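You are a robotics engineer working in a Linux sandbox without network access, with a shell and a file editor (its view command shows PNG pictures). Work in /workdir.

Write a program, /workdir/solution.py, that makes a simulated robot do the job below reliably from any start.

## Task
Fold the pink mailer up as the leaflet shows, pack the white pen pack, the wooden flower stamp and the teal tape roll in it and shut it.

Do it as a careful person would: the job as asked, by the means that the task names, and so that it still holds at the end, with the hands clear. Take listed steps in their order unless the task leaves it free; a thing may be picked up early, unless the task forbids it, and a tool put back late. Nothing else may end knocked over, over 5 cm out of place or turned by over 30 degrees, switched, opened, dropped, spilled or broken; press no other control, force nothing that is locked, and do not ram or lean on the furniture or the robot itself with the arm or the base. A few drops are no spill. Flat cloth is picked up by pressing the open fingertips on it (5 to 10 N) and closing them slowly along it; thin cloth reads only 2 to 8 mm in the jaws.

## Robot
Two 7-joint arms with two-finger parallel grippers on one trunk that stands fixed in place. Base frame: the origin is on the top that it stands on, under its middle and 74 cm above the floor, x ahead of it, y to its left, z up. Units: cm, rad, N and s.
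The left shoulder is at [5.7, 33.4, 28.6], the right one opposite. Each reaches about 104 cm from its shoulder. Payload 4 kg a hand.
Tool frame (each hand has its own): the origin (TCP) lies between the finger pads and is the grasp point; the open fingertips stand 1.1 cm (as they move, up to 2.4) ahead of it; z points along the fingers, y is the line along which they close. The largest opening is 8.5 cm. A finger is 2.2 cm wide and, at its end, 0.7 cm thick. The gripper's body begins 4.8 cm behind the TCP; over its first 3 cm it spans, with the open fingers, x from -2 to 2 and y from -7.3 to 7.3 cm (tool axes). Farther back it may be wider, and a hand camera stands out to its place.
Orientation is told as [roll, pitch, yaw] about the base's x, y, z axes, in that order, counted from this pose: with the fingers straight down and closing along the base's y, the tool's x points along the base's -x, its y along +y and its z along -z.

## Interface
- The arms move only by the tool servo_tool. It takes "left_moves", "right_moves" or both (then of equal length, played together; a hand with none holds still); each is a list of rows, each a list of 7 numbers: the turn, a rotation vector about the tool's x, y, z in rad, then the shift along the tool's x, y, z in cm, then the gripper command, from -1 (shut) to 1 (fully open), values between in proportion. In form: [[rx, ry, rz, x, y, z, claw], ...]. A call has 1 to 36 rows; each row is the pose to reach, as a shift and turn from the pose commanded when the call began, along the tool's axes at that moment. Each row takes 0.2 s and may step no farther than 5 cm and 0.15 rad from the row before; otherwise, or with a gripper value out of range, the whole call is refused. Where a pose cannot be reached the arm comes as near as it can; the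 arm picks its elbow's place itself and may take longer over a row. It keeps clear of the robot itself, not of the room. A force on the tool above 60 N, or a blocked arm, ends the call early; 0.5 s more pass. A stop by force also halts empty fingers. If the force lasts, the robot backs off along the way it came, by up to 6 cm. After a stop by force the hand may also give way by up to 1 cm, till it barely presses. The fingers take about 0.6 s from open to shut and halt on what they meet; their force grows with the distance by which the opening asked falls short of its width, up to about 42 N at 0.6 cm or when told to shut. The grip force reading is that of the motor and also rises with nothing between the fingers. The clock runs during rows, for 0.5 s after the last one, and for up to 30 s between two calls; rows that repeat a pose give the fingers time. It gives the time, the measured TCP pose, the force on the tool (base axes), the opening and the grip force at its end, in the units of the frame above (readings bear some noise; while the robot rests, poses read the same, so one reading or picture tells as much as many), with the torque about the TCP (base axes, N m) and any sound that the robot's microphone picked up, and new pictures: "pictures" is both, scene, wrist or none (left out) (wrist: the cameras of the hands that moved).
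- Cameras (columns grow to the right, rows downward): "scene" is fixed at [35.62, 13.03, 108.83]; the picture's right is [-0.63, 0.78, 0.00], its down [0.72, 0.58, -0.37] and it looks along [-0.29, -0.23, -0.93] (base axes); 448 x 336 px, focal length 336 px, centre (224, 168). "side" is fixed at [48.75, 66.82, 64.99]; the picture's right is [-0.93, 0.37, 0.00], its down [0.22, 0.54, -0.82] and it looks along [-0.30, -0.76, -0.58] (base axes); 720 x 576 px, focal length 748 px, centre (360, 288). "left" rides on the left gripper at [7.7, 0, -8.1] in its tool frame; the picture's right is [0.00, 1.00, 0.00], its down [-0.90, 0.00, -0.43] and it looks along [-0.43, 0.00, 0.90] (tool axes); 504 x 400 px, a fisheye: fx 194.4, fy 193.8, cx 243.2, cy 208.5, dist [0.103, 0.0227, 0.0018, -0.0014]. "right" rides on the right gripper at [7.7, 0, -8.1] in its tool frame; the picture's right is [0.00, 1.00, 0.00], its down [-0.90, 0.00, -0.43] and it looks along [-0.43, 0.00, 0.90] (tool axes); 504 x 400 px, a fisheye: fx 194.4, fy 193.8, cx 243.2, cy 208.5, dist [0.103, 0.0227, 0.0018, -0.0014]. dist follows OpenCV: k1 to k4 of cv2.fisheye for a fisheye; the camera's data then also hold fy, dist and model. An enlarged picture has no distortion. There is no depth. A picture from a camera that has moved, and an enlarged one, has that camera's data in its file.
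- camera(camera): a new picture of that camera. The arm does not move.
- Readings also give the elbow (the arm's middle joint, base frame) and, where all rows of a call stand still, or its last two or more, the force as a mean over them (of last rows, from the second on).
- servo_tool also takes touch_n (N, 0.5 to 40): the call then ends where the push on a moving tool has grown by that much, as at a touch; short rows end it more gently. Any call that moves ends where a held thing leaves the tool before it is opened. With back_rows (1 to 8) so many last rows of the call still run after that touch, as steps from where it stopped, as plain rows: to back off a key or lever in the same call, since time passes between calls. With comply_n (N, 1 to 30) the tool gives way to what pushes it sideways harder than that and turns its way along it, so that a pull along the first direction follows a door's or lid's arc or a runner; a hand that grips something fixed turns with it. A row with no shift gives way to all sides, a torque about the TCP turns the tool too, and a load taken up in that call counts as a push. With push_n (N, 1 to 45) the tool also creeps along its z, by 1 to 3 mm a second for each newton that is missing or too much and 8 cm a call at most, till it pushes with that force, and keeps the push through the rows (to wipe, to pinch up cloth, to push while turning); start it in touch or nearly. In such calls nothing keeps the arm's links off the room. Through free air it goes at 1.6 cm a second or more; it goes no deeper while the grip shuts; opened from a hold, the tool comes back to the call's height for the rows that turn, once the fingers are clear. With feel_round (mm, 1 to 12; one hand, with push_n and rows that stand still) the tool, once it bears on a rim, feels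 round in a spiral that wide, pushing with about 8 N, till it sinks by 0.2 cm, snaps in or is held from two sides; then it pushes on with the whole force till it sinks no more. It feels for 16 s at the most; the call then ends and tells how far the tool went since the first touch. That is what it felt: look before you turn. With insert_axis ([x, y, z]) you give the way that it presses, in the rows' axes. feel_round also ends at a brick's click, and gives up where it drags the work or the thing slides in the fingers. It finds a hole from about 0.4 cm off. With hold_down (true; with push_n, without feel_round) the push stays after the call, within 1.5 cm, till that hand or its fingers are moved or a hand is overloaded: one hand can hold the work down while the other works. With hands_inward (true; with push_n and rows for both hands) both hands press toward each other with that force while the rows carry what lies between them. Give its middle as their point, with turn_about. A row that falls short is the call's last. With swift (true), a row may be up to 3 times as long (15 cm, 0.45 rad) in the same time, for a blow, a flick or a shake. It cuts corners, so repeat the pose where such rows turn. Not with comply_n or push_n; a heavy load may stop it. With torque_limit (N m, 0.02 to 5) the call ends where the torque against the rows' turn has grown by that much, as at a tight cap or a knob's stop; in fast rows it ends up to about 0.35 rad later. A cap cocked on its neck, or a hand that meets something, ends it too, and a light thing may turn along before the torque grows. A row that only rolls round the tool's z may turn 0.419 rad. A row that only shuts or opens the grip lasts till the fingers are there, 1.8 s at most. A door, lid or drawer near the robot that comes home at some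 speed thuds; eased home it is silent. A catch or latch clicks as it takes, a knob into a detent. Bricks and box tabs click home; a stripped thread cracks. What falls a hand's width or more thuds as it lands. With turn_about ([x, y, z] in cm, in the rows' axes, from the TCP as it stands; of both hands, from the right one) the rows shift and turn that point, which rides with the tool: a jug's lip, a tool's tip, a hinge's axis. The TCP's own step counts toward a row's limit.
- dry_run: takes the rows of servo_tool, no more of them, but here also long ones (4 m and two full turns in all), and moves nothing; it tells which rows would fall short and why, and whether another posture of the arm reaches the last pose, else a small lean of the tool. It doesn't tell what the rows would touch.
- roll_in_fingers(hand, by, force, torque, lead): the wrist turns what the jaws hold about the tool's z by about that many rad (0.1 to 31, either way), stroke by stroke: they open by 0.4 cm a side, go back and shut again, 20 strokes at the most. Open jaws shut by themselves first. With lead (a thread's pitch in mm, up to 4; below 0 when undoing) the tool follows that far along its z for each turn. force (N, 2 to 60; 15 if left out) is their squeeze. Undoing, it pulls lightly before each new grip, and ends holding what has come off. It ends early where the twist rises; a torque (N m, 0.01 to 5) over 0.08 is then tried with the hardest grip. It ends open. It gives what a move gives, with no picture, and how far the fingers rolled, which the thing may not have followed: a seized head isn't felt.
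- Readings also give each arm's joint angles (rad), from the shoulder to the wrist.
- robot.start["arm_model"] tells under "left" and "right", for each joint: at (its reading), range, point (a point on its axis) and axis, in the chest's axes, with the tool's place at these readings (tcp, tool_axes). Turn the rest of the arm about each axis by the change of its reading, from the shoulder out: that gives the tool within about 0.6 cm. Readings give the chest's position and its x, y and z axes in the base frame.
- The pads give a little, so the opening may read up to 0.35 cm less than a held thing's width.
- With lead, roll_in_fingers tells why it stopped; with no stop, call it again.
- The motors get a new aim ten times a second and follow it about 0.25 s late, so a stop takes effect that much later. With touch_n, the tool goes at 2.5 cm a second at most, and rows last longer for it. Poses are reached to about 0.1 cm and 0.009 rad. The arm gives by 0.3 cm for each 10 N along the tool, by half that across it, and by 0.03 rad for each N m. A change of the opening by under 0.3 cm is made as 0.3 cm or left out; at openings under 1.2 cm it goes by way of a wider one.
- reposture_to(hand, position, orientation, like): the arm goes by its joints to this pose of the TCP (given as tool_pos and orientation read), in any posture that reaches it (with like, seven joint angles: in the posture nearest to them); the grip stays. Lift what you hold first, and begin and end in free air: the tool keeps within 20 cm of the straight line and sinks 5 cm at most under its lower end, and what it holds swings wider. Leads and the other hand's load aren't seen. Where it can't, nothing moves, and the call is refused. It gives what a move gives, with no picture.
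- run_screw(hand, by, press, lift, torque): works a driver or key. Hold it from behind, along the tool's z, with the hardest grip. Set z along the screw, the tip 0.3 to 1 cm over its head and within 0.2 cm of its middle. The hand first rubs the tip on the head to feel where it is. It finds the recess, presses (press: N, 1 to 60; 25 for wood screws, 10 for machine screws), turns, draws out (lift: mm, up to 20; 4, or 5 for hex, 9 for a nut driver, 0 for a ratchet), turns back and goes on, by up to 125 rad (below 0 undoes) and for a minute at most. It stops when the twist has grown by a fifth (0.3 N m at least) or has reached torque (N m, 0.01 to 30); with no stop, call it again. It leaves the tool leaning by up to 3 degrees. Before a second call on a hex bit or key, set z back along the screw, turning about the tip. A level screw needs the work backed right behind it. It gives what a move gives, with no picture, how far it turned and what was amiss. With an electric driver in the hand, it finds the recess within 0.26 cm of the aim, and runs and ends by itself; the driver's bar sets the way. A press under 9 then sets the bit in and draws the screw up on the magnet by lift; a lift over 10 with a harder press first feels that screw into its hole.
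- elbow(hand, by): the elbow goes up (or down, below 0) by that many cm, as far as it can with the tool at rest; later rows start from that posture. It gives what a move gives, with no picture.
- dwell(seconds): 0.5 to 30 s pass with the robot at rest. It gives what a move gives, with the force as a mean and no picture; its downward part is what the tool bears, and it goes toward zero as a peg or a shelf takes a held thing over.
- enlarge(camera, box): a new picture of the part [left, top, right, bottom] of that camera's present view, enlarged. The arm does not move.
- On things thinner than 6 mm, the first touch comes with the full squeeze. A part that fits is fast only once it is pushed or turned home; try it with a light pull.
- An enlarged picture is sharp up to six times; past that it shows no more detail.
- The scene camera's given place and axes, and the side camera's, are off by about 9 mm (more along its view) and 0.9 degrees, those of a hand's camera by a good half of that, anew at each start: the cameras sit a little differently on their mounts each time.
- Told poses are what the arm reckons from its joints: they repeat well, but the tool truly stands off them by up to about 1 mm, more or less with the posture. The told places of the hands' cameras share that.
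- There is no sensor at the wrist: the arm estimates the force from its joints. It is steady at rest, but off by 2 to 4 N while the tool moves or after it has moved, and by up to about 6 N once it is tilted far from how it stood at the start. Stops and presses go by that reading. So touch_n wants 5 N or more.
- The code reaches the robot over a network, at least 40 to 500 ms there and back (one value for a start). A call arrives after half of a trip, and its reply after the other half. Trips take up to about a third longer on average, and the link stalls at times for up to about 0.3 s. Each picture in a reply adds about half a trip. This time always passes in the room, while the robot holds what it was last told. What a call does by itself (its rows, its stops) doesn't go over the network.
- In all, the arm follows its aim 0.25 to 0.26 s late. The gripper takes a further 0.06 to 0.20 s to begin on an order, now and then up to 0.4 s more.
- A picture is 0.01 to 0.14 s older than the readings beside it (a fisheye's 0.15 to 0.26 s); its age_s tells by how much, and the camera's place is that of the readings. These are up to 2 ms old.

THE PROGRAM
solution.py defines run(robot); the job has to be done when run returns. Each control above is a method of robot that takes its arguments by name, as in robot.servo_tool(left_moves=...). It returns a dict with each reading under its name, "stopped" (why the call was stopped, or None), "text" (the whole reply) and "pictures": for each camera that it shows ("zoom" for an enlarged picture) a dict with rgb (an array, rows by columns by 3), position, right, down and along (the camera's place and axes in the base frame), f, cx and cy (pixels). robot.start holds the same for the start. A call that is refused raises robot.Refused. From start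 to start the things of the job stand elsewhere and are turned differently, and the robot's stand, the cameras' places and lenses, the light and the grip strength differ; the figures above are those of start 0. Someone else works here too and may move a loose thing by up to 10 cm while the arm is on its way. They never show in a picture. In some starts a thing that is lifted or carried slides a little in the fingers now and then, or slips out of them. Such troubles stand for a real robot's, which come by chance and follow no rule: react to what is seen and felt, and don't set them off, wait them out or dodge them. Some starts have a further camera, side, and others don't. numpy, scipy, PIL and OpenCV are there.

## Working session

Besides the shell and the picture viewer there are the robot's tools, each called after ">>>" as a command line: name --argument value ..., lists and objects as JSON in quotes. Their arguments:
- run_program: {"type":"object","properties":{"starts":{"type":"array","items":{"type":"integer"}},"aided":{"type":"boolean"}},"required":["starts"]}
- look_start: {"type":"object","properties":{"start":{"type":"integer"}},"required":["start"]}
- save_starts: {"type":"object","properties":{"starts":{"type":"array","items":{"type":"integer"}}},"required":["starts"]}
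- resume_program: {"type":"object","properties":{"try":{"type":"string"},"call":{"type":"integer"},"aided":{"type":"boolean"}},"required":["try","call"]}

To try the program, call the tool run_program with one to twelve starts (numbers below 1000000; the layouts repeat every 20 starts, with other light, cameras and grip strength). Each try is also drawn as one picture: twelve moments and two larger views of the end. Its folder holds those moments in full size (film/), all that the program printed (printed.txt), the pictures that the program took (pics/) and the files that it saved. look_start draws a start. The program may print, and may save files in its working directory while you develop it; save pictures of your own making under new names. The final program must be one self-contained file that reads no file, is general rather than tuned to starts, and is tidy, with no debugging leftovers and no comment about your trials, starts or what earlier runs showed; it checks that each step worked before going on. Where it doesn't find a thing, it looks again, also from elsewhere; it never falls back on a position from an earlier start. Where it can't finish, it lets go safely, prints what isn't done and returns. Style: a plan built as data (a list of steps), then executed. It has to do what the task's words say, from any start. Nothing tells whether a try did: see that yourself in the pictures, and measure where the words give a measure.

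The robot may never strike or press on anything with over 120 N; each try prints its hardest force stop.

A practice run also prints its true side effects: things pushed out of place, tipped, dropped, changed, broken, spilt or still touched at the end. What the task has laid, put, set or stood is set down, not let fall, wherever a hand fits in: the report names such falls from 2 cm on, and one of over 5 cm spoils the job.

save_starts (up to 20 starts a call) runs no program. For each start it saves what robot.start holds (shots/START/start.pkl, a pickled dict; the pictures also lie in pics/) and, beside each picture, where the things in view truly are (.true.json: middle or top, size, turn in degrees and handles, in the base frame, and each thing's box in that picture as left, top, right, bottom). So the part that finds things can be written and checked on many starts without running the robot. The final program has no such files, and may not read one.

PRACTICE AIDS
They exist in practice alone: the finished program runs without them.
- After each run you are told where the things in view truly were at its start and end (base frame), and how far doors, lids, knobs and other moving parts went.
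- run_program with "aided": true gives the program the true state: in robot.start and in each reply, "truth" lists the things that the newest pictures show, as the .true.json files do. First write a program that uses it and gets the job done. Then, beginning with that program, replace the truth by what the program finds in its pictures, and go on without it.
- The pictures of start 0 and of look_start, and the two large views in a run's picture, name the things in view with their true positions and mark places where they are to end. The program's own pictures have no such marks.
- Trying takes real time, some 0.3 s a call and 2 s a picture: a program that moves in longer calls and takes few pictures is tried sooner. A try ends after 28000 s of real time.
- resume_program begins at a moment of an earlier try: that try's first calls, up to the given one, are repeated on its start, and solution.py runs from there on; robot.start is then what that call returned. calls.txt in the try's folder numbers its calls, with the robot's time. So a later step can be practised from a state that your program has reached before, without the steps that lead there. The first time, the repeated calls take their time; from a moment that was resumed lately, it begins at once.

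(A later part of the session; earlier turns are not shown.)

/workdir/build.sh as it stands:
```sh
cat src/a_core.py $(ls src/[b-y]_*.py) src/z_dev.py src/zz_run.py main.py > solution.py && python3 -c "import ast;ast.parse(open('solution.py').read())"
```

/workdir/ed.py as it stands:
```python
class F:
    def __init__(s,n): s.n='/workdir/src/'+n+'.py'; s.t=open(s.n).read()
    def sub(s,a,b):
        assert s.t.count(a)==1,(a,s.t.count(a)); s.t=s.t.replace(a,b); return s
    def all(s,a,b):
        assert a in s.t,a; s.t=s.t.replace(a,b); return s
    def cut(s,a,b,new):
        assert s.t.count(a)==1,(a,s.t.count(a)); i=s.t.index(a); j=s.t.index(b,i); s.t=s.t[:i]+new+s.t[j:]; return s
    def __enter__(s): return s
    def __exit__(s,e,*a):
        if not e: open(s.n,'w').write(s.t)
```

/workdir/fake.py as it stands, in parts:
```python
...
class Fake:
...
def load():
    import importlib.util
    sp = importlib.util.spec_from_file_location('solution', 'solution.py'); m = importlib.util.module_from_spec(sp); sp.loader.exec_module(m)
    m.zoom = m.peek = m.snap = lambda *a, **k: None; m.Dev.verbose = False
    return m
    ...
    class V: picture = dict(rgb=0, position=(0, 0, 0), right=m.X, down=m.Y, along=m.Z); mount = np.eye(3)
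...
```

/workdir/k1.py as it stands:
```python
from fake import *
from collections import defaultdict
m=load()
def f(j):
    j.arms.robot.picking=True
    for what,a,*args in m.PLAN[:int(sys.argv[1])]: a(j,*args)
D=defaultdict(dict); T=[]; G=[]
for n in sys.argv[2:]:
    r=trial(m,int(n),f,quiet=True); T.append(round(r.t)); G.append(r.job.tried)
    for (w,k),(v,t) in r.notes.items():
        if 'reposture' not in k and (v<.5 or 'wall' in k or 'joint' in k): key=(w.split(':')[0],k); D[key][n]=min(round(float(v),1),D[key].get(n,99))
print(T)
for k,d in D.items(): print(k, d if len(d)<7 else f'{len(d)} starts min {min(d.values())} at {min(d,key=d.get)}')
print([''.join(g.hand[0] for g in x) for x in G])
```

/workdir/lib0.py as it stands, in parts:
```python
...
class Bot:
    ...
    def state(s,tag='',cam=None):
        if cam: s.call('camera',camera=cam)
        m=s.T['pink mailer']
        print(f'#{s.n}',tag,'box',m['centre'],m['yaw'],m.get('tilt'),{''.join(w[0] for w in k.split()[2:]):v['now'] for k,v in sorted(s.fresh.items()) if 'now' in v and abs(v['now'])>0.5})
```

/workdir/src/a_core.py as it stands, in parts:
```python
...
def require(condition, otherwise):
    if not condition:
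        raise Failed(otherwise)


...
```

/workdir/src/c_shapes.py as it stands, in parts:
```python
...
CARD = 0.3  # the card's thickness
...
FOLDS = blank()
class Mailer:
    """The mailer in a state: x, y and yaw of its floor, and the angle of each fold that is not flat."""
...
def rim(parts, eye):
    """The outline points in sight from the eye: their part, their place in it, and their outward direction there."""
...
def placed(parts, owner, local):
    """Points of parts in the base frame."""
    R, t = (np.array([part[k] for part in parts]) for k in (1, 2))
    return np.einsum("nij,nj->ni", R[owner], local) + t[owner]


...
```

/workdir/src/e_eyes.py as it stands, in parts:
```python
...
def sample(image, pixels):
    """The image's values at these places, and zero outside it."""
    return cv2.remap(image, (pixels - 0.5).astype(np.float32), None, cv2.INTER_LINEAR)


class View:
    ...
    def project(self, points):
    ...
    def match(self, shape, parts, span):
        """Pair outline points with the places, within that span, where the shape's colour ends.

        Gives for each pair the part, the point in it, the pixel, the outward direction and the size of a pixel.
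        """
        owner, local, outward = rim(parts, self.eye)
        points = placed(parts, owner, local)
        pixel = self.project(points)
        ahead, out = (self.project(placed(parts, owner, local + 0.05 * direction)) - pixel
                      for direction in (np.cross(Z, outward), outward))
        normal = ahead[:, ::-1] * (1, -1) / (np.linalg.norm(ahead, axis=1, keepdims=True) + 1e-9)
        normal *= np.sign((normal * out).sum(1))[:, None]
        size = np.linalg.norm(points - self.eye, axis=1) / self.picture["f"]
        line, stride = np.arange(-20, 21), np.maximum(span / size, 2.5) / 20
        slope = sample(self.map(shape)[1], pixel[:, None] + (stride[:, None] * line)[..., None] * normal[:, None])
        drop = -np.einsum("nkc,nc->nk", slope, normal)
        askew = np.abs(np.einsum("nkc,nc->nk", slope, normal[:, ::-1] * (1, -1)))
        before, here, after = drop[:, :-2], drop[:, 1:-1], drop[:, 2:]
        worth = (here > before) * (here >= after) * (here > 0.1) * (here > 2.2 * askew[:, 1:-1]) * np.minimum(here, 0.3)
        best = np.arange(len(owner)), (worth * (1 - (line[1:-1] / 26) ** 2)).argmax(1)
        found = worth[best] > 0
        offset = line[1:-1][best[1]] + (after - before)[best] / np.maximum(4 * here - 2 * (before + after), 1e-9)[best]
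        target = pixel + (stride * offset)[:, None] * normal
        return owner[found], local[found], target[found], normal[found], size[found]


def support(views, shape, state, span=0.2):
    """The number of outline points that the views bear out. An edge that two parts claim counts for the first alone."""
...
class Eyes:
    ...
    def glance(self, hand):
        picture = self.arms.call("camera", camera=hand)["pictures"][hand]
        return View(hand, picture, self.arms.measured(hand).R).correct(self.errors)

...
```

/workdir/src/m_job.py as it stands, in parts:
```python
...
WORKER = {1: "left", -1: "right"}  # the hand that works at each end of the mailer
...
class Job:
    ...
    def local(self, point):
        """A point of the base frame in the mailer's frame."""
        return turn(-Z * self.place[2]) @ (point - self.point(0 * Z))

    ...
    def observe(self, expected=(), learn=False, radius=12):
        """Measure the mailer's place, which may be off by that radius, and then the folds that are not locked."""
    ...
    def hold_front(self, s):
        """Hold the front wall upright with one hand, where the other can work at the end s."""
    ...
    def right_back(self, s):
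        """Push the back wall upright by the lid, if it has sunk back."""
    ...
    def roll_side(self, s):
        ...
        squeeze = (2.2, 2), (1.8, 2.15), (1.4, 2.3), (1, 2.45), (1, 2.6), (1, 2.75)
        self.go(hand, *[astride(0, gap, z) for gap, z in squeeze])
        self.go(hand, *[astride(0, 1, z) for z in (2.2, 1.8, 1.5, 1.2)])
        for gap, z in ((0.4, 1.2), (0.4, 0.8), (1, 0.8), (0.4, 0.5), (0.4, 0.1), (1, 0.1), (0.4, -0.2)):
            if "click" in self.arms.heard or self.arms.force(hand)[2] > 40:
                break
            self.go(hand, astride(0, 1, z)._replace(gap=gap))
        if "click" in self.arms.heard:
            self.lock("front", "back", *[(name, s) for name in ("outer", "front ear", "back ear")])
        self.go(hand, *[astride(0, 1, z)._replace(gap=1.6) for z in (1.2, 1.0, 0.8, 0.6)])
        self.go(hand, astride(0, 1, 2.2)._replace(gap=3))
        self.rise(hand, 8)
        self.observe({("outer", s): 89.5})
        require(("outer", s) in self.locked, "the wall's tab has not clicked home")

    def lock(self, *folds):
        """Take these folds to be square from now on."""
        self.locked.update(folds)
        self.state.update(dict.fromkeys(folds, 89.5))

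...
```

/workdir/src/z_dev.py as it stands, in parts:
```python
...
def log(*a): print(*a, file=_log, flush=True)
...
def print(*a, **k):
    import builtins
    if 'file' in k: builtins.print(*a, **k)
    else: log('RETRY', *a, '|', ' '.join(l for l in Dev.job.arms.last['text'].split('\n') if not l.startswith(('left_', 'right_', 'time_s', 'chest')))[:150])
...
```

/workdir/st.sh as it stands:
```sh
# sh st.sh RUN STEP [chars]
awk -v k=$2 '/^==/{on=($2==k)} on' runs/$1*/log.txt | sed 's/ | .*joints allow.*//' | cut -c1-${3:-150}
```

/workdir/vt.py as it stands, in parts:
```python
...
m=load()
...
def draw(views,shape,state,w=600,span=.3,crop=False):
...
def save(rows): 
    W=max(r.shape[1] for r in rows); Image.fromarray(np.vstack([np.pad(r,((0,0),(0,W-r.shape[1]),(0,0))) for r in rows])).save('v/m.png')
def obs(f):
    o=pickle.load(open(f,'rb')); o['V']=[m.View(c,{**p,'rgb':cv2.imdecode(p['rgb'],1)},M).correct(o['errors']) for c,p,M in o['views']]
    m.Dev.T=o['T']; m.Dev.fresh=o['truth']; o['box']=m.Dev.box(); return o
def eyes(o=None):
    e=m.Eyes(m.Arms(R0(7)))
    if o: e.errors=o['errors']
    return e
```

```bash
cd /workdir && sh st.sh 073_start410 9 170 | grep see; sh st.sh 073_start410 10 170 | grep -E 'see|RETRY' | cut -c1-150; grep -E 'see#' runs/073_start410/log.txt | head -8; echo; sh st.sh 073_start412 8 170 | head -64; ls runs/073_start410/o1[5-9]*
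```

```text
  see#171 n=397 0.4s err(-0.04,0.06,-0.2)
  see#179 n=440 0.2s err(0.03,0.01,-0.1) fw=90~0/90
  see#187 n=446 1.1s err(-0.04,-0.08,-0.1) lfe=8~3/92
RETRY Trying again: the ear stands out
  see#194 n=377 1.0s err(-0.00,-0.05,-0.2) fw=90~0/90 bw=90~0/89 rfe=90~0/90 rbe=90~0/89 row=90~0/90 rwt=90~0/88 riw=90~0/91 lfe=10~2/92
  see#204 n=427 1.1s err(-0.07,-0.11,-0.0) lfe=8~3/94
RETRY Trying again: the ear stands out
  see#211 n=368 1.1s err(0.02,-0.02,-0.1) fw=90~0/90 bw=90~0/89 rfe=90~0/90 rbe=90~0/90 row=90~0/90 rwt=90~0/88 riw=90~0/91 lfe=9~3/94
  see#221 n=429 1.2s err(-0.02,-0.09,-0.1) lfe=8~3/95
RETRY Trying again: the ear stands out
  see#233 n=532 1.3s err(0.00,0.03,-0.1) fw=90~0/? bw=90~0/? rfe=90~0/90 rbe=90~0/90 row=90~0/90 rwt=90~0/88 riw=90~0/91 lfe=0~2/?
  see#238 n=387 0.5s err(0.03,0.02,-0.2) lfe=-2~1/95
  see#246 n=341 0.3s err(-0.01,-0.05,0.2) fw=90~0/90 lfe=-4~1/95
  see#256 n=401 1.1s err(-0.07,-0.04,0.3) lfe=8~3/95
  see#6 n=656 1.7s err(0.04,0.13,0.3)
  see#14 n=804 0.4s err(-0.02,0.23,0.3)
  see#19 n=773 0.5s err(-0.04,0.19,0.3)
  see#25 n=709 0.2s err(-0.05,0.18,0.3)
  see#35 n=539 0.9s err(0.00,0.16,-0.1) fw=18~0/19
  see#51 n=754 0.3s err(-0.03,0.10,-0.0)
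  see#57 n=691 0.3s err(-0.03,0.11,-0.0)
  see#68 n=787 1.1s err(-0.02,0.15,0.0) bw=34~0/34

== 8 roll the first side wall over its ears #135 229s
#137 235s R(-7.0,-5.3,5.1|0.3) F(0,1,2) d(-1.1,-0.2,0|7) bw=80 fw=83 low=2 l=2
#138 236s L(22.8,-0.6,2.4|0.0) F(1,-1,1) d(-1.1,-0.2,0|7) l-
#139 238s R(-6.1,-5.3,4.0|0.3) F(-1,2,4) d(-0.4,-0.1,1|1) fw=90 low- rfe-
  see#143 n=621 1.8s err(-0.12,0.32,-0.6) POSE! row=0~0/1
RETRY Trying again: the finger is not under the wall
#144 242s L(26.2,-0.7,6.2|0.0) F(2,-1,1) d(-0.3,-0.2,1|1) rfe=91
#145 244s L(31.2,2.6,19.7|0.0) F(0,-1,1) d(-0.3,-0.2,1|1) rbe=89
#146 248s rep left 0.01 
  see#150 n=611 4.6s err(-0.13,0.33,-0.7) POSE! fw=90~0/90 bw=81~0/80 rfe=90~1/91 rbe=88~1/89 row=0~0/?
#152 260s rep left 0.02 
#154 264s R(-6.9,-5.3,5.2|0.3) F(0,1,1) d(-0.5,-0.1,1|9) fw=87 low=3 rbe-
#155 265s L(22.8,-0.5,2.3|0.0) F(3,-2,2) d(-0.5,-0.1,1|9) rfe-
#156 267s R(-6.0,-5.3,3.9|0.3) F(-2,1,1) d(-0.2,-0.2,1|1) fw=90 riw=7 row=13 rwt=8 low-
  see#160 n=555 2.0s err(-0.14,0.23,-0.9) POSE! row=20~0/13
#161 272s L(15.0,-0.5,9.1|7.3) F(2,-0,3) d(-0.2,-0.2,0|1) rbe=89 rfe=91 riw=4 row=74 rwt=5 llw-
#162 273s L(11.0,-0.4,8.6|7.3) F(4,-2,1) d(-0.2,-0.2,0|1) rbe=90 riw=7 row=90 rwt=9
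#163 274s L(7.0,-0.6,5.7|7.3) F(4,-2,3) d(-0.2,-0.2,0|1) riw=13 rwt=66 lbe-
#164 276s L(7.0,-0.5,5.0|6.4) F(3,0,4) d(-0.2,-0.2,1|0) riw=31 rwt=68
#165 277s L(7.1,-0.0,4.3|5.1) F(2,-2,2) d(-0.2,-0.1,1|1) riw=53 >> stopped in row 2 (left hand): the held thing left the tool; the commanded pose is now the measured one
#166 278s L(7.2,0.0,4.3|5.2) F(3,-1,3) d(-0.2,-0.1,1|1) fw=89
#167 279s L(7.7,0.7,3.6|3.8) F(0,-2,2) d(-0.1,0.0,1|1) riw=74
#168 280s L(8.0,1.4,2.9|2.8) F(2,-1,2) d(-0.2,0.0,1|1) lbe=-12 riw=91
#169 281s L(8.2,2.3,2.0|2.5) F(2,-0,2) d(-0.2,0.0,1|1) rbe=91 riw=98 rwt=67
#170 283s L(9.0,2.3,2.7|1.1) F(1,-1,-3) d(-0.1,-0.1,1|1) rbe=90 rfe=90 riw=113 rwt=66
#171 284s L(9.0,2.2,1.4|1.1) F(1,-1,6) d(-0.2,-0.1,0|0) riw=112 rwt=67
#172 285s L(9.0,2.2,1.4|0.9) F(0,-1,5) d(-0.2,-0.1,1|0) riw=113
#173 286s L(9.0,2.2,1.4|0.9) F(2,1,12) d(-0.2,-0.1,0|0) 
#174 288s L(9.0,2.2,1.5|1.0) F(-0,1,2) d(-0.2,-0.2,0|1) riw=112
#175 289s L(9.0,2.2,1.4|0.9) F(3,1,18) d(-0.2,-0.2,0|0) fw=90 rwt=68
#176 290s L(9.0,2.1,1.3|0.9) F(6,3,25) d(-0.2,-0.2,0|0) riw=110 rwt=70
#177 292s L(9.0,2.1,1.4|1.0) F(-0,1,1) d(-0.2,-0.2,0|1) riw=111 rwt=68
#178 293s L(9.0,2.0,1.3|0.9) F(8,2,28) d(-0.2,-0.2,0|0) riw=109 rwt=71
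#179 295s L(8.9,2.0,1.3|1.6) F(3,0,13) d(-0.2,-0.2,0|0) riw=107 rwt=72
#180 296s L(9.0,2.2,2.3|3.1) F(-2,0,-2) d(-0.1,-0.2,0|1) bw=81 fw=89 rbe=89 rfe=89 riw=105 row=89 rwt=63
#181 297s L(9.0,2.2,10.4|3.0) F(1,1,-2) d(-0.1,-0.2,0|1) rbe=88 riw=66 row=51 rwt=40 lbe-
  see#185 n=427 1.7s err(-0.13,0.08,-0.1) row=52~0/51
RETRY Trying again: the wall's tab has not clicked home
#186 300s L(9.0,0.3,15.0|3.0) F(0,-0,-2) d(-0.1,-0.1,0|1) bw=80 lbe=-12 rbe- rfe- row-
#187 302s L(32.1,3.5,19.8|3.0) F(-0,-1,-0) d(-0.1,-0.1,0|1) llw=-2 rfe=89 rwt-
#188 313s rep left 0.01 
  see#192 n=495 4.5s err(-0.13,0.06,-0.1) fw=91~0/89 bw=80~0/80 rfe=86~2/89 rbe=83~1/? row=52~0/? rwt=90~0/? riw=90~0/66
#194 326s rep left 0.2 
#196 331s L(8.0,14.1,14.0|0.0) F(2,-1,2) d(-0.1,-0.2,0|1) riw-
#197 335s L(7.5,9.0,14.0|0.0) F(1,-1,2) d(-0.0,-0.1,0|1) bw=85 l=3 riw=66 rfe-
#198 337s L(13.0,0.1,18.5|0.0) F(-0,0,1) d(-0.0,-0.1,0|1) rwt=40
  see#202 n=440 1.1s err(-0.14,0.09,-0.2) bw=86~0/85
#204 342s L(7.0,-0.5,5.7|7.4) F(3,-1,3) d(-0.2,-0.1,1|1) bw=83 l=2 rbe=89 rfe=89 riw=65 row=86 rwt=39 lbe- llw-
#205 343s L(7.0,-0.4,4.9|6.4) F(3,-2,1) d(-0.2,-0.2,1|1) rfe=90 riw=66 row=88 rwt=40
#206 344s L(7.2,0.1,4.2|5.0) F(4,-2,1) d(-0.2,0.0,1|1) bw=82 rbe=90 riw=78 row=90 rwt=47
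#207 345s L(7.7,0.7,3.6|3.8) F(2,-2,2) d(-0.2,0.0,2|1) rbe=89 riw=89 row=88 rwt=54
#208 347s L(8.0,1.5,2.9|2.9) F(3,-1,2) d(-0.2,-0.1,1|1) riw=100 row=90 rwt=57 l-
#209 348s L(8.2,2.3,2.1|2.7) F(2,1,2) d(-0.2,0.0,1|1) rbe=90 riw=103 rwt=61
#210 350s L(9.0,2.4,2.7|1.1) F(-1,-1,-4) d(-0.1,-0.1,1|1) lbe=-12 riw=116 rwt=62
#211 351s L(8.9,2.2,1.4|1.1) F(1,-0,5) d(-0.2,-0.1,1|0) riw=110 rwt=69
#212 352s L(9.0,2.3,1.4|0.9) F(-0,-1,3) d(-0.2,-0.1,1|1) riw=111
#213 353s L(9.0,2.2,1.4|0.9) F(3,1,11) d(-0.2,-0.1,0|0) fw=90
#214 355s L(9.0,2.2,1.5|1.1) F(-0,1,2) d(-0.2,-0.2,0|1) fw=89 riw=110
#215 356s L(9.0,2.2,1.4|0.9) F(4,2,17) d(-0.2,-0.1,0|0) fw=90 riw=109 rwt=71
#216 357s L(9.0,2.2,1.3|0.9) F(6,4,23) d(-0.2,-0.2,0|0) riw=103 rwt=77
#217 359s L(9.0,2.2,1.3|1.0) F(1,1,2) d(-0.2,-0.2,0|0) rwt=76
#218 360s L(9.0,2.1,1.2|0.9) F(7,4,27) d(-0.2,-0.2,0|0) riw=100 rwt=80 >> heard: click
#219 362s L(8.9,2.1,1.2|1.6) F(2,2,10) d(-0.2,-0.2,0|0) rbe=91 riw=96 rwt=83
#220 363s L(8.9,2.3,2.3|3.0) F(-1,0,-1) d(-0.2,-0.2,1|1) bw=88 rbe=90
runs/073_start410/o162_box.pkl
runs/073_start410/o171_box.pkl
runs/073_start410/o179_box.pkl
runs/073_start410/o187_box.pkl
runs/073_start410/o194_box.pkl
```

```bash
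cd /workdir && for d in runs/066* runs/073*; do echo -n "${d#runs/} "; for s in 8 13; do sh st.sh ${d#runs/} $s 300 | sed -n '3p;5p' | sed 's/.* d(/d(/; s/.*err([^)]*)//' | tr '\n' ' ' | cut -c1-60 | tr '\n' '|'; done; echo; done; cat > t18.py <<'EOF'
from vt import *
o=obs('runs/073_start410/o187_box.pkl'); V=o['V']; st=o['state']; k=('front ear',-1)
for a in (-10,-5,0,5,7.5,10,15,20,30,45,60,75,85,90,92.5,95,100): print(a,[m.support([v],m.Mailer,{**st,k:a},.35) for v in V])
save([draw(V[:2],m.Mailer,st,700),draw(V[2:],m.Mailer,st,700)])
EOF
python3 t18.py
```

```text
066_start343 d(-0.3,-0.1,-0|8) rfe-  row=13~1/12 |d(0.2,-0.1,-0|9)   low=15~1/13 |
066_start350 d(-0.2,-0.1,-0|8) rfe-  row=13~1/11 |d(0.0,-0.2,-0|9)   low=14~0/13 |
066_start351 d(-0.4,0.1,-1|8) rfe-  row=3~0/12 |d(-0.1,0.1,-1|9) rfe=89  POSE! low=14~1/13 |
066_start353 d(-0.3,-0.1,-1|8) rfe-  POSE! row=10~1/12 |d(0.0,-0.1,-0|9)   low=16~0/13 |
066_start354 d(-0.2,-0.1,-0|8) rfe-  row=12~1/12 |d(0.0,-0.1,-0|9)   low=14~1/13 |
066_start355 d(-0.3,0.1,0|9) rfe-  POSE! row=21~0/13 |d(0.0,0.1,1|9)   low=16~0/13 |
066_start356 d(-1.2,-0.0,-0|6) bw=81 fw=84 riw=6 rwt=5 low- rfe-  row=1~0|d(0.2,-0.1,0|9)   low=15~0/13 |
066_start357 d(-0.6,-0.0,-1|8) rfe-  row=13~1/12 |d(1.4,-0.1,0|2) liw=11 lwt=11  POSE! low=0~1/? |
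066_start358 d(-0.2,-0.0,-0|9) rfe-  row=14~0/12 |d(0.2,-0.3,-0|9)   low=14~1/12 |
066_start359 d(-0.4,-0.0,-1|9) rfe-  row=14~1/12 |d(0.2,-0.1,-0|9)   low=14~0/12 |
073_start410 d(-0.4,-0.1,-0|9) rfe-  row=20~0/12 |
073_start411 d(-0.4,-0.2,-1|10) rfe-  row=20~0/12 |d(0.3,-0.1,-0|10)   low=15~0/12 |
073_start412 d(-1.1,-0.2,0|7) l-  POSE! row=0~0/1 |d(0.2,-0.1,0|10)   POSE! low=15~0/13 |
073_start413 d(-0.4,-0.0,-0|10) rfe-  row=17~0/12 |d(0.4,-0.2,-0|11)   low=15~0/12 |
073_start414 d(-0.4,0.0,-0|10) rfe-  row=12~1/12 |d(0.3,-0.0,0|11) rfe=89  low=16~0/12 |
073_start415 d(-0.5,-0.1,0|10) rfe-  row=12~1/12 |d(0.3,-0.0,-0|10)   low=13~0/12 |
073_start416 d(-0.3,-0.2,-0|9) rfe-  row=20~0/12 |d(0.4,-0.1,-0|11) rfe=89  low=15~0/12 |
073_start417 d(-0.3,-0.1,-0|9) rfe-  POSE! rbe=100~1/? row=14~1/13 |d(0.3,-0.1,0|11)   low=20~0/12 |
073_start418 d(-0.3,-0.3,0|10) rfe-  row=14~0/12 |d(0.3,-0.1,-0|10)   low=13~0/12 |
073_start419 d(-0.4,0.1,0|9) rfe-  row=9~1/12 |d(0.4,-0.1,-0|10)   low=18~0/12 |
-10 [125, 118, 46, 159]
-5 [125, 124, 46, 159]
0 [129, 127, 46, 160]
5 [128, 127, 46, 160]
7.5 [128, 127, 46, 160]
10 [128, 131, 46, 160]
15 [129, 119, 46, 160]
20 [129, 119, 46, 160]
30 [128, 119, 46, 160]
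45 [127, 119, 45, 160]
60 [128, 119, 46, 160]
75 [128, 119, 44, 160]
85 [124, 119, 44, 160]
90 [119, 119, 41, 160]
92.5 [121, 119, 42, 160]
95 [125, 119, 42, 160]
100 [128, 119, 41, 160]
```

View /workdir/v/m.png

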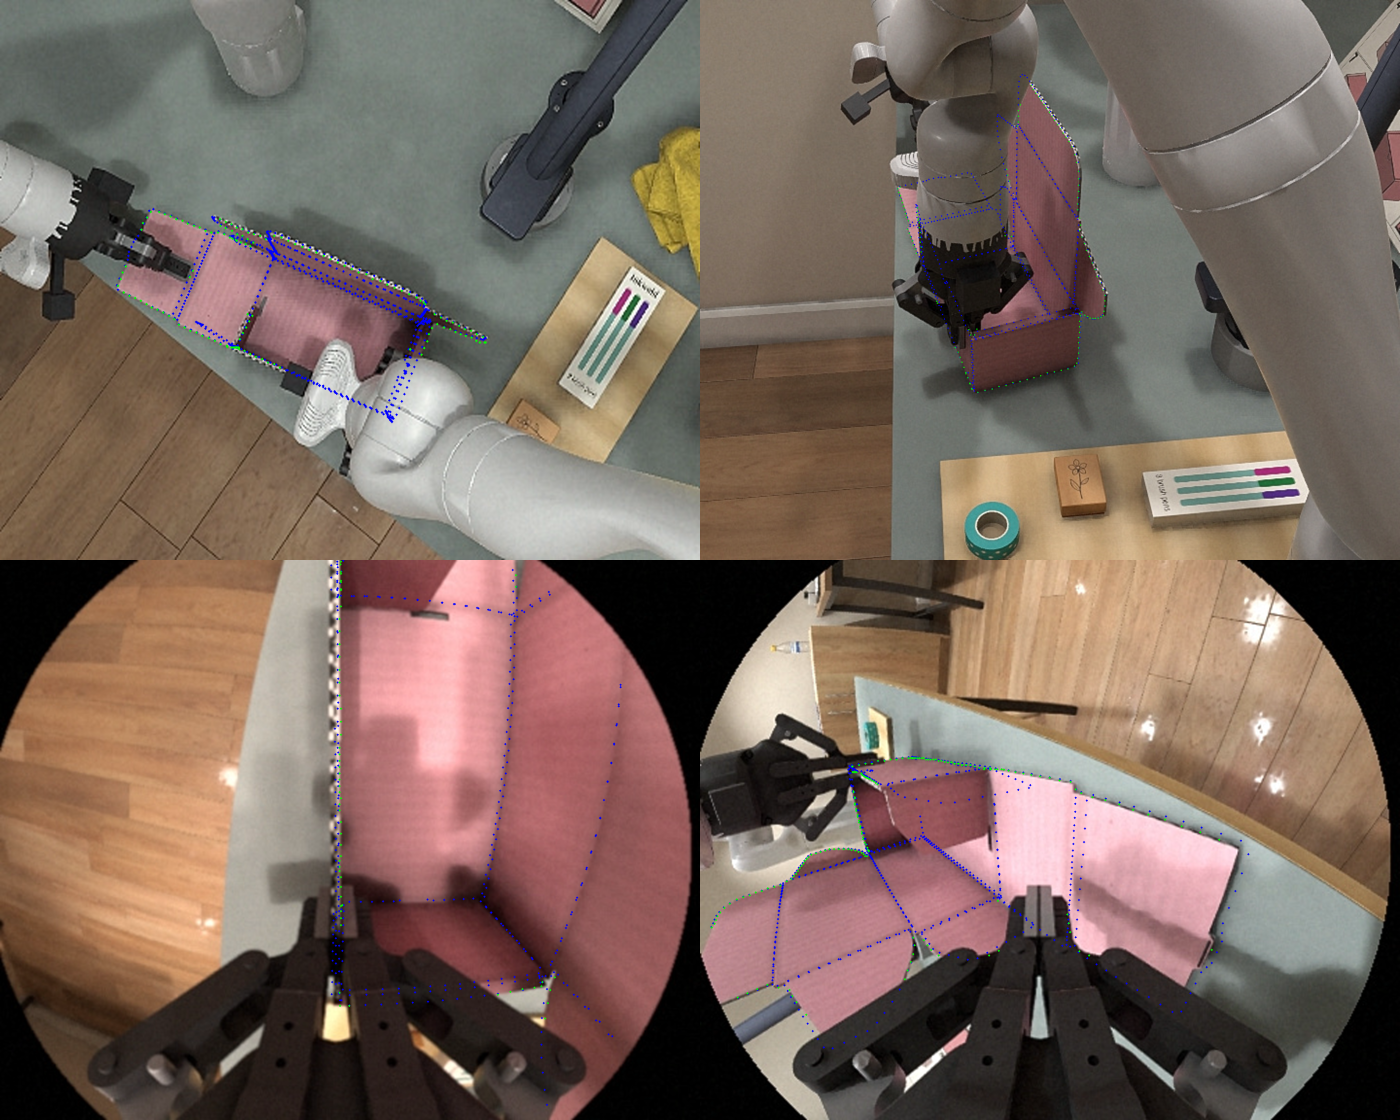

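```bash
cd /workdir && cat > t19.py <<'EOF'
from vt import *
from collections import defaultdict
from scipy import ndimage
R=defaultdict(list)
names=list(m.FOLDS)
def crisp(v,st,k):
    if not hasattr(v,'g'):
        L=np.log(cv2.GaussianBlur(np.asarray(v.picture['rgb'],np.float32),(0,0),.7)[...,1]+20)
        v.g=np.dstack([ndimage.gaussian_filter(L,1.0,o) for o in ((0,1),(1,0))])
    parts=m.Mailer.parts(st); o,l,out=m.rim(parts,v.eye); sel=o==names.index(k); o,l,out=o[sel],l[sel],out[sel]
    sel=np.abs(l[:,0])>9.3; o,l,out=o[sel],l[sel],out[sel]
    if not len(o): return 0
    P=m.placed(parts,o,l); px=v.project(P); ah=v.project(m.placed(parts,o,l+.05*np.cross(m.Z,out)))-px
    n=ah[:,::-1]*(1,-1)/(np.linalg.norm(ah,axis=1,keepdims=True)+1e-9)
    g=m.sample(v.g,px[:,None]+np.arange(-3,4)[None,:,None]*n[:,None])
    a=np.abs(np.einsum('nkc,nc->nk',g,n)); b=np.abs(np.einsum('nkc,nc->nk',g,n[:,::-1]*(1,-1)))
    return int(((a>.04)&(a>2.2*b)).any(1).sum())
for f in sorted(glob.glob('runs/06[468]*/o*_box.pkl')+glob.glob('runs/073*/o*_box.pkl')):
    o=pickle.load(open(f,'rb'))
    if o['step'] not in (5,6,10,11) or len(o['info'][1])!=1 or 'front' in o['info'][1]: continue
    o=obs(f); V=o['V']; st=dict(o['state']); s=1 if o['step']<8 else -1; st['front ear',s]=91
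    for k,folded in ((('front ear',s),1),(('back ear',s),0)) if o['step'] in (5,10) else ((('back ear',s),1),):
        A=np.arange(-15,101,5); S=np.array([[m.support([v],m.Mailer,{**st,k:a},.35) for v in V] for a in A]); w=V[-2 if s>0 else -1]
        C=np.array([crisp(w,{**st,k:a},k) for a in A]); iw=V.index(w)
        d=lambda x:int(x[A>=85].max()-x[A<=70].max())
        R[k,folded].append((d(S.sum(1)),d(S[:,iw]),d(S[:,[0,iw]].sum(1)),d(C),C[A>=85].max()))
for k,r in R.items():
    r=np.array(r); print(k,len(r))
    for i,n in enumerate(('all','worker','scene+worker','lum diff','lum abs')): print('   ',n,np.sort(r[:,i])[[0,1,2,len(r)//2,-3,-2,-1]])
EOF
python3 t19.py
```

```text
(('front ear', 1), 1) 32
    all [ 0  0  2 10 19 20 22]
    worker [-3 -2 -1  1  1  2  2]
    scene+worker [ 0  2  3  7 11 11 13]
    lum diff [-1  1  1  4  8  8  9]
    lum abs [13 16 16 18 21 21 22]
(('back ear', 1), 0) 32
    all [-39 -37 -33 -20  -8  -8  -2]
    worker [-16  -9  -9  -7  -6  -5  -5]
    scene+worker [-22 -18 -18 -11  -6  -4  -2]
    lum diff [-13 -13 -11  -9  -7  -6  -4]
    lum abs [0 1 1 2 3 3 3]
(('back ear', 1), 1) 32
    all [ 2  3  5 12 25 26 29]
    worker [-1 -1  0  3  6  7  7]
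    scene+worker [ 1  3  4  8 13 13 14]
    lum diff [ 1  5  5  8 10 11 11]
    lum abs [17 20 20 21 22 22 22]
(('front ear', -1), 1) 35
    all [-17 -15 -14   5  12  12  12]
    worker [-2 -2 -2  0  1  2  3]
    scene+worker [-5 -1 -1  3  7 11 12]
    lum diff [-2 -2 -1  3  5  7  9]
    lum abs [16 17 17 19 20 21 21]
(('back ear', -1), 0) 35
    all [-42 -40 -35 -17  -8  -4  -2]
    worker [-14 -12 -11  -9  -6  -6  -6]
    scene+worker [-20 -19 -17 -10  -5  -4  -1]
    lum diff [-10 -10  -9  -7  -4  -4  -4]
    lum abs [2 2 2 4 6 7 7]
(('back ear', -1), 1) 31
    all [-1  0  1 11 23 24 32]
    worker [-6 -1  0  3  4  4  4]
    scene+worker [-2 -2  0  8 15 16 17]
    lum diff [ 1  2  4  6 10 11 11]
    lum abs [16 17 17 20 22 22 22]
```

```bash
cd /workdir && sh st.sh 073_start412 17 150 | grep -v '^#' ; echo; sh st.sh 073_start415 17 150 | grep -v '^#'; grep -h -E 'EVENT' runs/073*/log.txt | grep -v 'let go' | cut -c1-110 | head -30; grep -h 'INBOX tape' runs/073*/log.txt | cut -c1-170
```

```text
== 17 pack the wooden flower stamp #353 497s
  spot#358 flower r38 c=2.2 err(0.1,0.1,0.0,0)
  spot#358 tape r38 c=2.7 err(-0.0,0.0,0.2,0)
  spot#365 flower r12 c=1.5 err(-0.1,0.2,-0.1,-1)
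  spot#369 flower r12 c=1.4 err(-0.1,0.2,-0.1,-1)
EVENT #375 flower let go [ 0.5 -0.4  0.3] to z 2.1 yaw -5 tilt 2 hand 4 off
  see#379 n=495 0.3s err(0.01,0.13,0.3)
RETRY Trying again: stopped in row 1 (left hand): the held thing left the tool; the commanded pose is now the measured one
  see#389 n=534 0.3s err(-0.07,0.17,-0.2) fw=90~0/? bw=90~0/? rfe=90~0/90 rbe=90~0/90 row=90~0/90 rwt=90~0/82 riw=90~0/97 lfe=90~0/90 lbe=90~0/? low=9
  spot#394 flower r38 c=3.1 err(0.0,-0.1,0.1,1)
  spot#394 tape r38 c=1.8 err(-0.3,0.2,0.1,0)
  spot#401 flower r12 c=1.4 err(-0.2,-0.0,-0.0,-1)
  spot#405 flower r12 c=1.6 err(-0.2,-0.0,-0.0,0)
  see#415 n=399 0.3s err(-0.03,0.11,0.3)
  see#422 n=404 0.3s err(0.03,0.12,0.2)
  held left slid 0.11 err [-0.01  0.13 -0.08]
EVENT #426 flower let go [-0.1  0.  -0.6] to z 1.2 yaw 2 tilt 0 hand 2 off
  see#431 n=382 0.3s err(0.01,0.13,0.4)
  INBOX flower flower[2.98 2.61 0.3 ] a2 t0
  spot#432 flower r2 c=0.3 err(-0.0,0.1,0.0,3)

== 17 pack the wooden flower stamp #286 388s
  spot#291 flower r38 c=2.7 err(-0.1,0.1,0.0,2)
  spot#291 tape r38 c=2.3 err(-0.1,0.1,-0.1,0)
EVENT #295 flower moved [-3.7  3.6  0. ] to z 1.8 yaw 1 tilt 0 hand 9 off
EVENT #297 flower moved [-1.6  1.6  0. ] to z 1.8 yaw 0 tilt 0 hand 10 off
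  spot#298 flower r12 c=0.2 err(10.5,-2.5,-0.1,88)
RETRY Trying again: the wooden flower stamp is not where it was
  see#307 n=504 0.3s err(-0.06,0.15,-0.0) fw=90~0/? bw=90~0/? rfe=90~0/90 rbe=90~0/90 row=90~0/90 rwt=90~0/87 riw=90~0/93 lfe=90~0/90 lbe=90~0/? low=9
  spot#312 flower r38 c=2.7 err(-0.1,0.1,-0.1,-0)
  spot#312 tape r38 c=2.9 err(-0.1,0.1,-0.1,0)
  spot#319 flower r12 c=1.6 err(-0.1,0.1,-0.1,0)
  spot#323 flower r12 c=1.2 err(-0.3,0.2,-0.3,-1)
  see#333 n=366 0.3s err(-0.08,0.14,0.1)
  see#340 n=396 0.4s err(-0.03,0.16,0.1)
  held left slid -0.12 err [ 0.4   0.04 -0.07]
EVENT #344 flower let go [ 0.   0.  -0.6] to z 1.2 yaw 0 tilt 0 hand 2 off
  see#349 n=383 0.3s err(-0.06,0.15,0.2)
  INBOX flower flower[3.06 2.4  0.3 ] a0 t0
  spot#350 flower r2 c=0.4 err(-0.1,0.1,-0.0,2)
EVENT #284 pen moved [0.8 0.1 0. ] to z 1.2 yaw -1 tilt 0 hand 4 off
EVENT #347 pen moved [0.7 0.1 0. ] to z 1.2 yaw 3 tilt 0 hand 4 off
EVENT #468 tape slid [0.19 0.02 0.36] tilt 14
EVENT #504 tape moved [-0.1 -0.1 -0.6] to z 1.1 yaw -1 tilt 0 hand 14 off
EVENT #281 pen moved [0.8 0.1 0. ] to z 1.2 yaw -2 tilt 0 hand 5 off
EVENT #296 flower moved [-2.6  0.5  0. ] to z 1.8 yaw 0 tilt 0 hand 7 off
EVENT #297 flower moved [-2.3  0.5  0. ] to z 1.8 yaw 0 tilt 0 hand 9 off
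EVENT #298 flower moved [-1.6  0.3  0. ] to z 1.8 yaw 1 tilt 0 hand 10 off
EVENT #299 flower moved [-0.6  0.1  0. ] to z 1.8 yaw 0 tilt 0 hand 10 off
EVENT #293 pen moved [0.8 0.  0. ] to z 1.2 yaw -2 tilt 0 hand 4 off
EVENT #280 pen moved [1.1 0.1 0. ] to z 1.2 yaw 2 tilt 0 hand 5 off
EVENT #295 flower moved [-3.7  3.6  0. ] to z 1.8 yaw 1 tilt 0 hand 9 off
EVENT #297 flower moved [-1.6  1.6  0. ] to z 1.8 yaw 0 tilt 0 hand 10 off
EVENT #284 pen moved [1.  0.1 0. ] to z 1.2 yaw -2 tilt 0 hand 4 off
EVENT #370 tape slid [ 0.42  0.01 -0.23] tilt 13
EVENT #250 pen moved [ 2.4 -1.8  0. ] to z 1.8 yaw -1 tilt 0 hand 5 off
EVENT #297 pen moved [0.8 0.  0. ] to z 1.2 yaw -1 tilt 0 hand 4 off
EVENT #284 pen moved [0.8 0.1 0. ] to z 1.2 yaw 3 tilt 0 hand 4 off
EVENT #289 pen moved [0.8 0.1 0. ] to z 1.2 yaw -1 tilt 0 hand 4 off
  INBOX tape pen[ 0.19 -1.93  0.35] a1 t0 flower[3.4  2.55 0.3 ] a-0 t0 tape[-3.55  2.5   0.3 ] a80 t0
  INBOX tape pen[ 0.1  -1.92  0.35] a0 t0 flower[3.18 2.59 0.3 ] a1 t0 tape[-3.56  2.58  0.3 ] a22 t0
  INBOX tape pen[-0.01 -1.91  0.35] a-0 t0 flower[3.31 2.66 0.3 ] a-0 t0 tape[-3.53  2.7   0.3 ] a74 t0
  INBOX tape pen[-0.3  -1.88  0.35] a-0 t0 flower[3.41 2.65 0.3 ] a-0 t0 tape[-3.52  2.8   0.3 ] a67 t0
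  INBOX tape pen[ 0.18 -2.13  0.35] a0 t0 flower[3.36 2.37 0.3 ] a0 t0 tape[-3.46  2.57  0.3 ] a23 t0
  INBOX tape pen[-0.12 -2.    0.35] a1 t0 flower[3.21 2.67 0.3 ] a-0 t0 tape[-3.56  2.4   0.3 ] a68 t0
  INBOX tape pen[-0.26 -1.78  0.35] a-0 t0 flower[3.15 2.73 0.3 ] a1 t0 tape[-3.66  2.84  0.3 ] a68 t0
  INBOX tape pen[-0.21 -1.89  0.35] a1 t0 flower[3.51 2.64 0.3 ] a-0 t0 tape[-3.32  2.77  0.3 ] a17 t0
  INBOX tape pen[-0.3  -1.98  0.35] a0 t0 flower[3.29 2.68 0.3 ] a0 t0 tape[-3.52  2.97  0.3 ] a65 t0
```

```bash
cd /workdir && python3 - <<'EOF'
from ed import F
with F('e_eyes') as f:
    f.sub('''Fit = namedtuple("Fit", "state doubt support errors trust")
''', '''Fit = namedtuple("Fit", "state doubt support errors trust")
Shade = namedtuple("Shade", "colour")
LIGHT, DARK = Shade(lambda r, g, b: 2.5 * np.log(g + 20)), Shade(lambda r, g, b: -2.5 * np.log(g + 20))
''')
    f.sub('''def certainty(views, thing, state):''', '''def relief(view, state, name):
    """The number of points on a panel's free edges where the brightness changes: they show it against other card."""
    fold, matches = FOLDS[name], [view.match(shade, Mailer.parts(state), 0.35) for shade in (LIGHT, DARK)]
    points = {tuple(point) for owner, local, *_ in matches for point in local[owner == list(FOLDS).index(name)]}
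    return sum((point - fold.hinge) @ fold.outward > CARD for point in points)


def certainty(views, thing, state):''')
with F('m_job') as f:
    f.sub('''        self.observe({(wall + " ear", s): 90})
        require(self.state[wall + " ear", s] > 78, "the ear stands out")
''', '''        self.lock(ear)
        self.observe()
        view = self.eyes.glance(hand)
        require(max(relief(view, {**self.state, ear: a}, ear) for a in range(85, 101, 5)) > 7, "the ear stands out")
''')
    f.sub('''hand, side = WORKER[s], 1 if wall == "back" else -1''', '''hand, ear, side = WORKER[s], (wall + " ear", s), 1 if wall == "back" else -1''')
    f.sub('''self.lock("front", "back", *[(name, s) for name in ("outer", "front ear", "back ear")])''', '''self.lock("front", "back", ("outer", s))''')
    f.sub('''        self.hold_front(s)
        self.arms.heard, creased = "", self.state.get(("outer", s), 0) > 30
        if creased:
            self.right_back(s)
''', '''        self.hold_front(s)
        self.right_back(s)
        self.arms.heard, creased = "", self.state.get(("outer", s), 0) > 30
        if creased:
''')
    f.sub('self.state["wing", s] > 80', 'self.state["wing", s] > 84')
EOF
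sh build.sh; cat > t20.py <<'EOF'
from vt import *
from collections import defaultdict
R=defaultdict(list)
for f in sorted(glob.glob('runs/06[2468]*/o*_box.pkl')+glob.glob('runs/073*/o*_box.pkl')):
    o=pickle.load(open(f,'rb'))
    if o['step'] not in (5,6,10,11) or len(o['info'][1])!=1 or 'front' in o['info'][1]: continue
    o=obs(f); V=o['V']; st=dict(o['state']); s=1 if o['step']<8 else -1; st['front ear',s]=89.5; w=V[-2 if s>0 else -1]
    for k,folded in ((('front ear',s),1),(('back ear',s),0)) if o['step'] in (5,10) else ((('back ear',s),1),):
        R[k,folded].append(max(m.relief(w,{**st,k:a},k) for a in range(85,101,5)))
for k,r in R.items(): print(k,len(r),np.sort(r)[[0,1,2,len(r)//2,-3,-2,-1]])
EOF
python3 t20.py
```

```text
(('front ear', 1), 1) 42 [13 14 14 17 21 21 21]
(('back ear', 1), 0) 42 [0 0 0 1 2 2 2]
(('back ear', 1), 1) 42 [15 16 18 20 21 21 21]
(('front ear', -1), 1) 43 [15 15 16 18 20 20 21]
(('back ear', -1), 0) 43 [1 1 1 1 3 6 6]
(('back ear', -1), 1) 39 [13 15 16 19 21 21 21]
```

```bash
cd /workdir && sed -i 's/range(85, 101, 5)) > 7/range(85, 101, 5)) > 8/' src/m_job.py && : > main.py && sh build.sh && python3 k1.py 30 0 5 2>&1 | tail -5
```

```text
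                ~~~~~~^^^^^^^^^^^^^^^^^^^^^^^^^^^^^^^^^^^
  File "/workdir/solution.py", line 463, in relief
    fold, matches = FOLDS[name], [view.match(shade, Mailer.parts(state), 0.35) for shade in (LIGHT, DARK)]
                                  ^^^^^^^^^^
AttributeError: type object 'V' has no attribute 'match'
```

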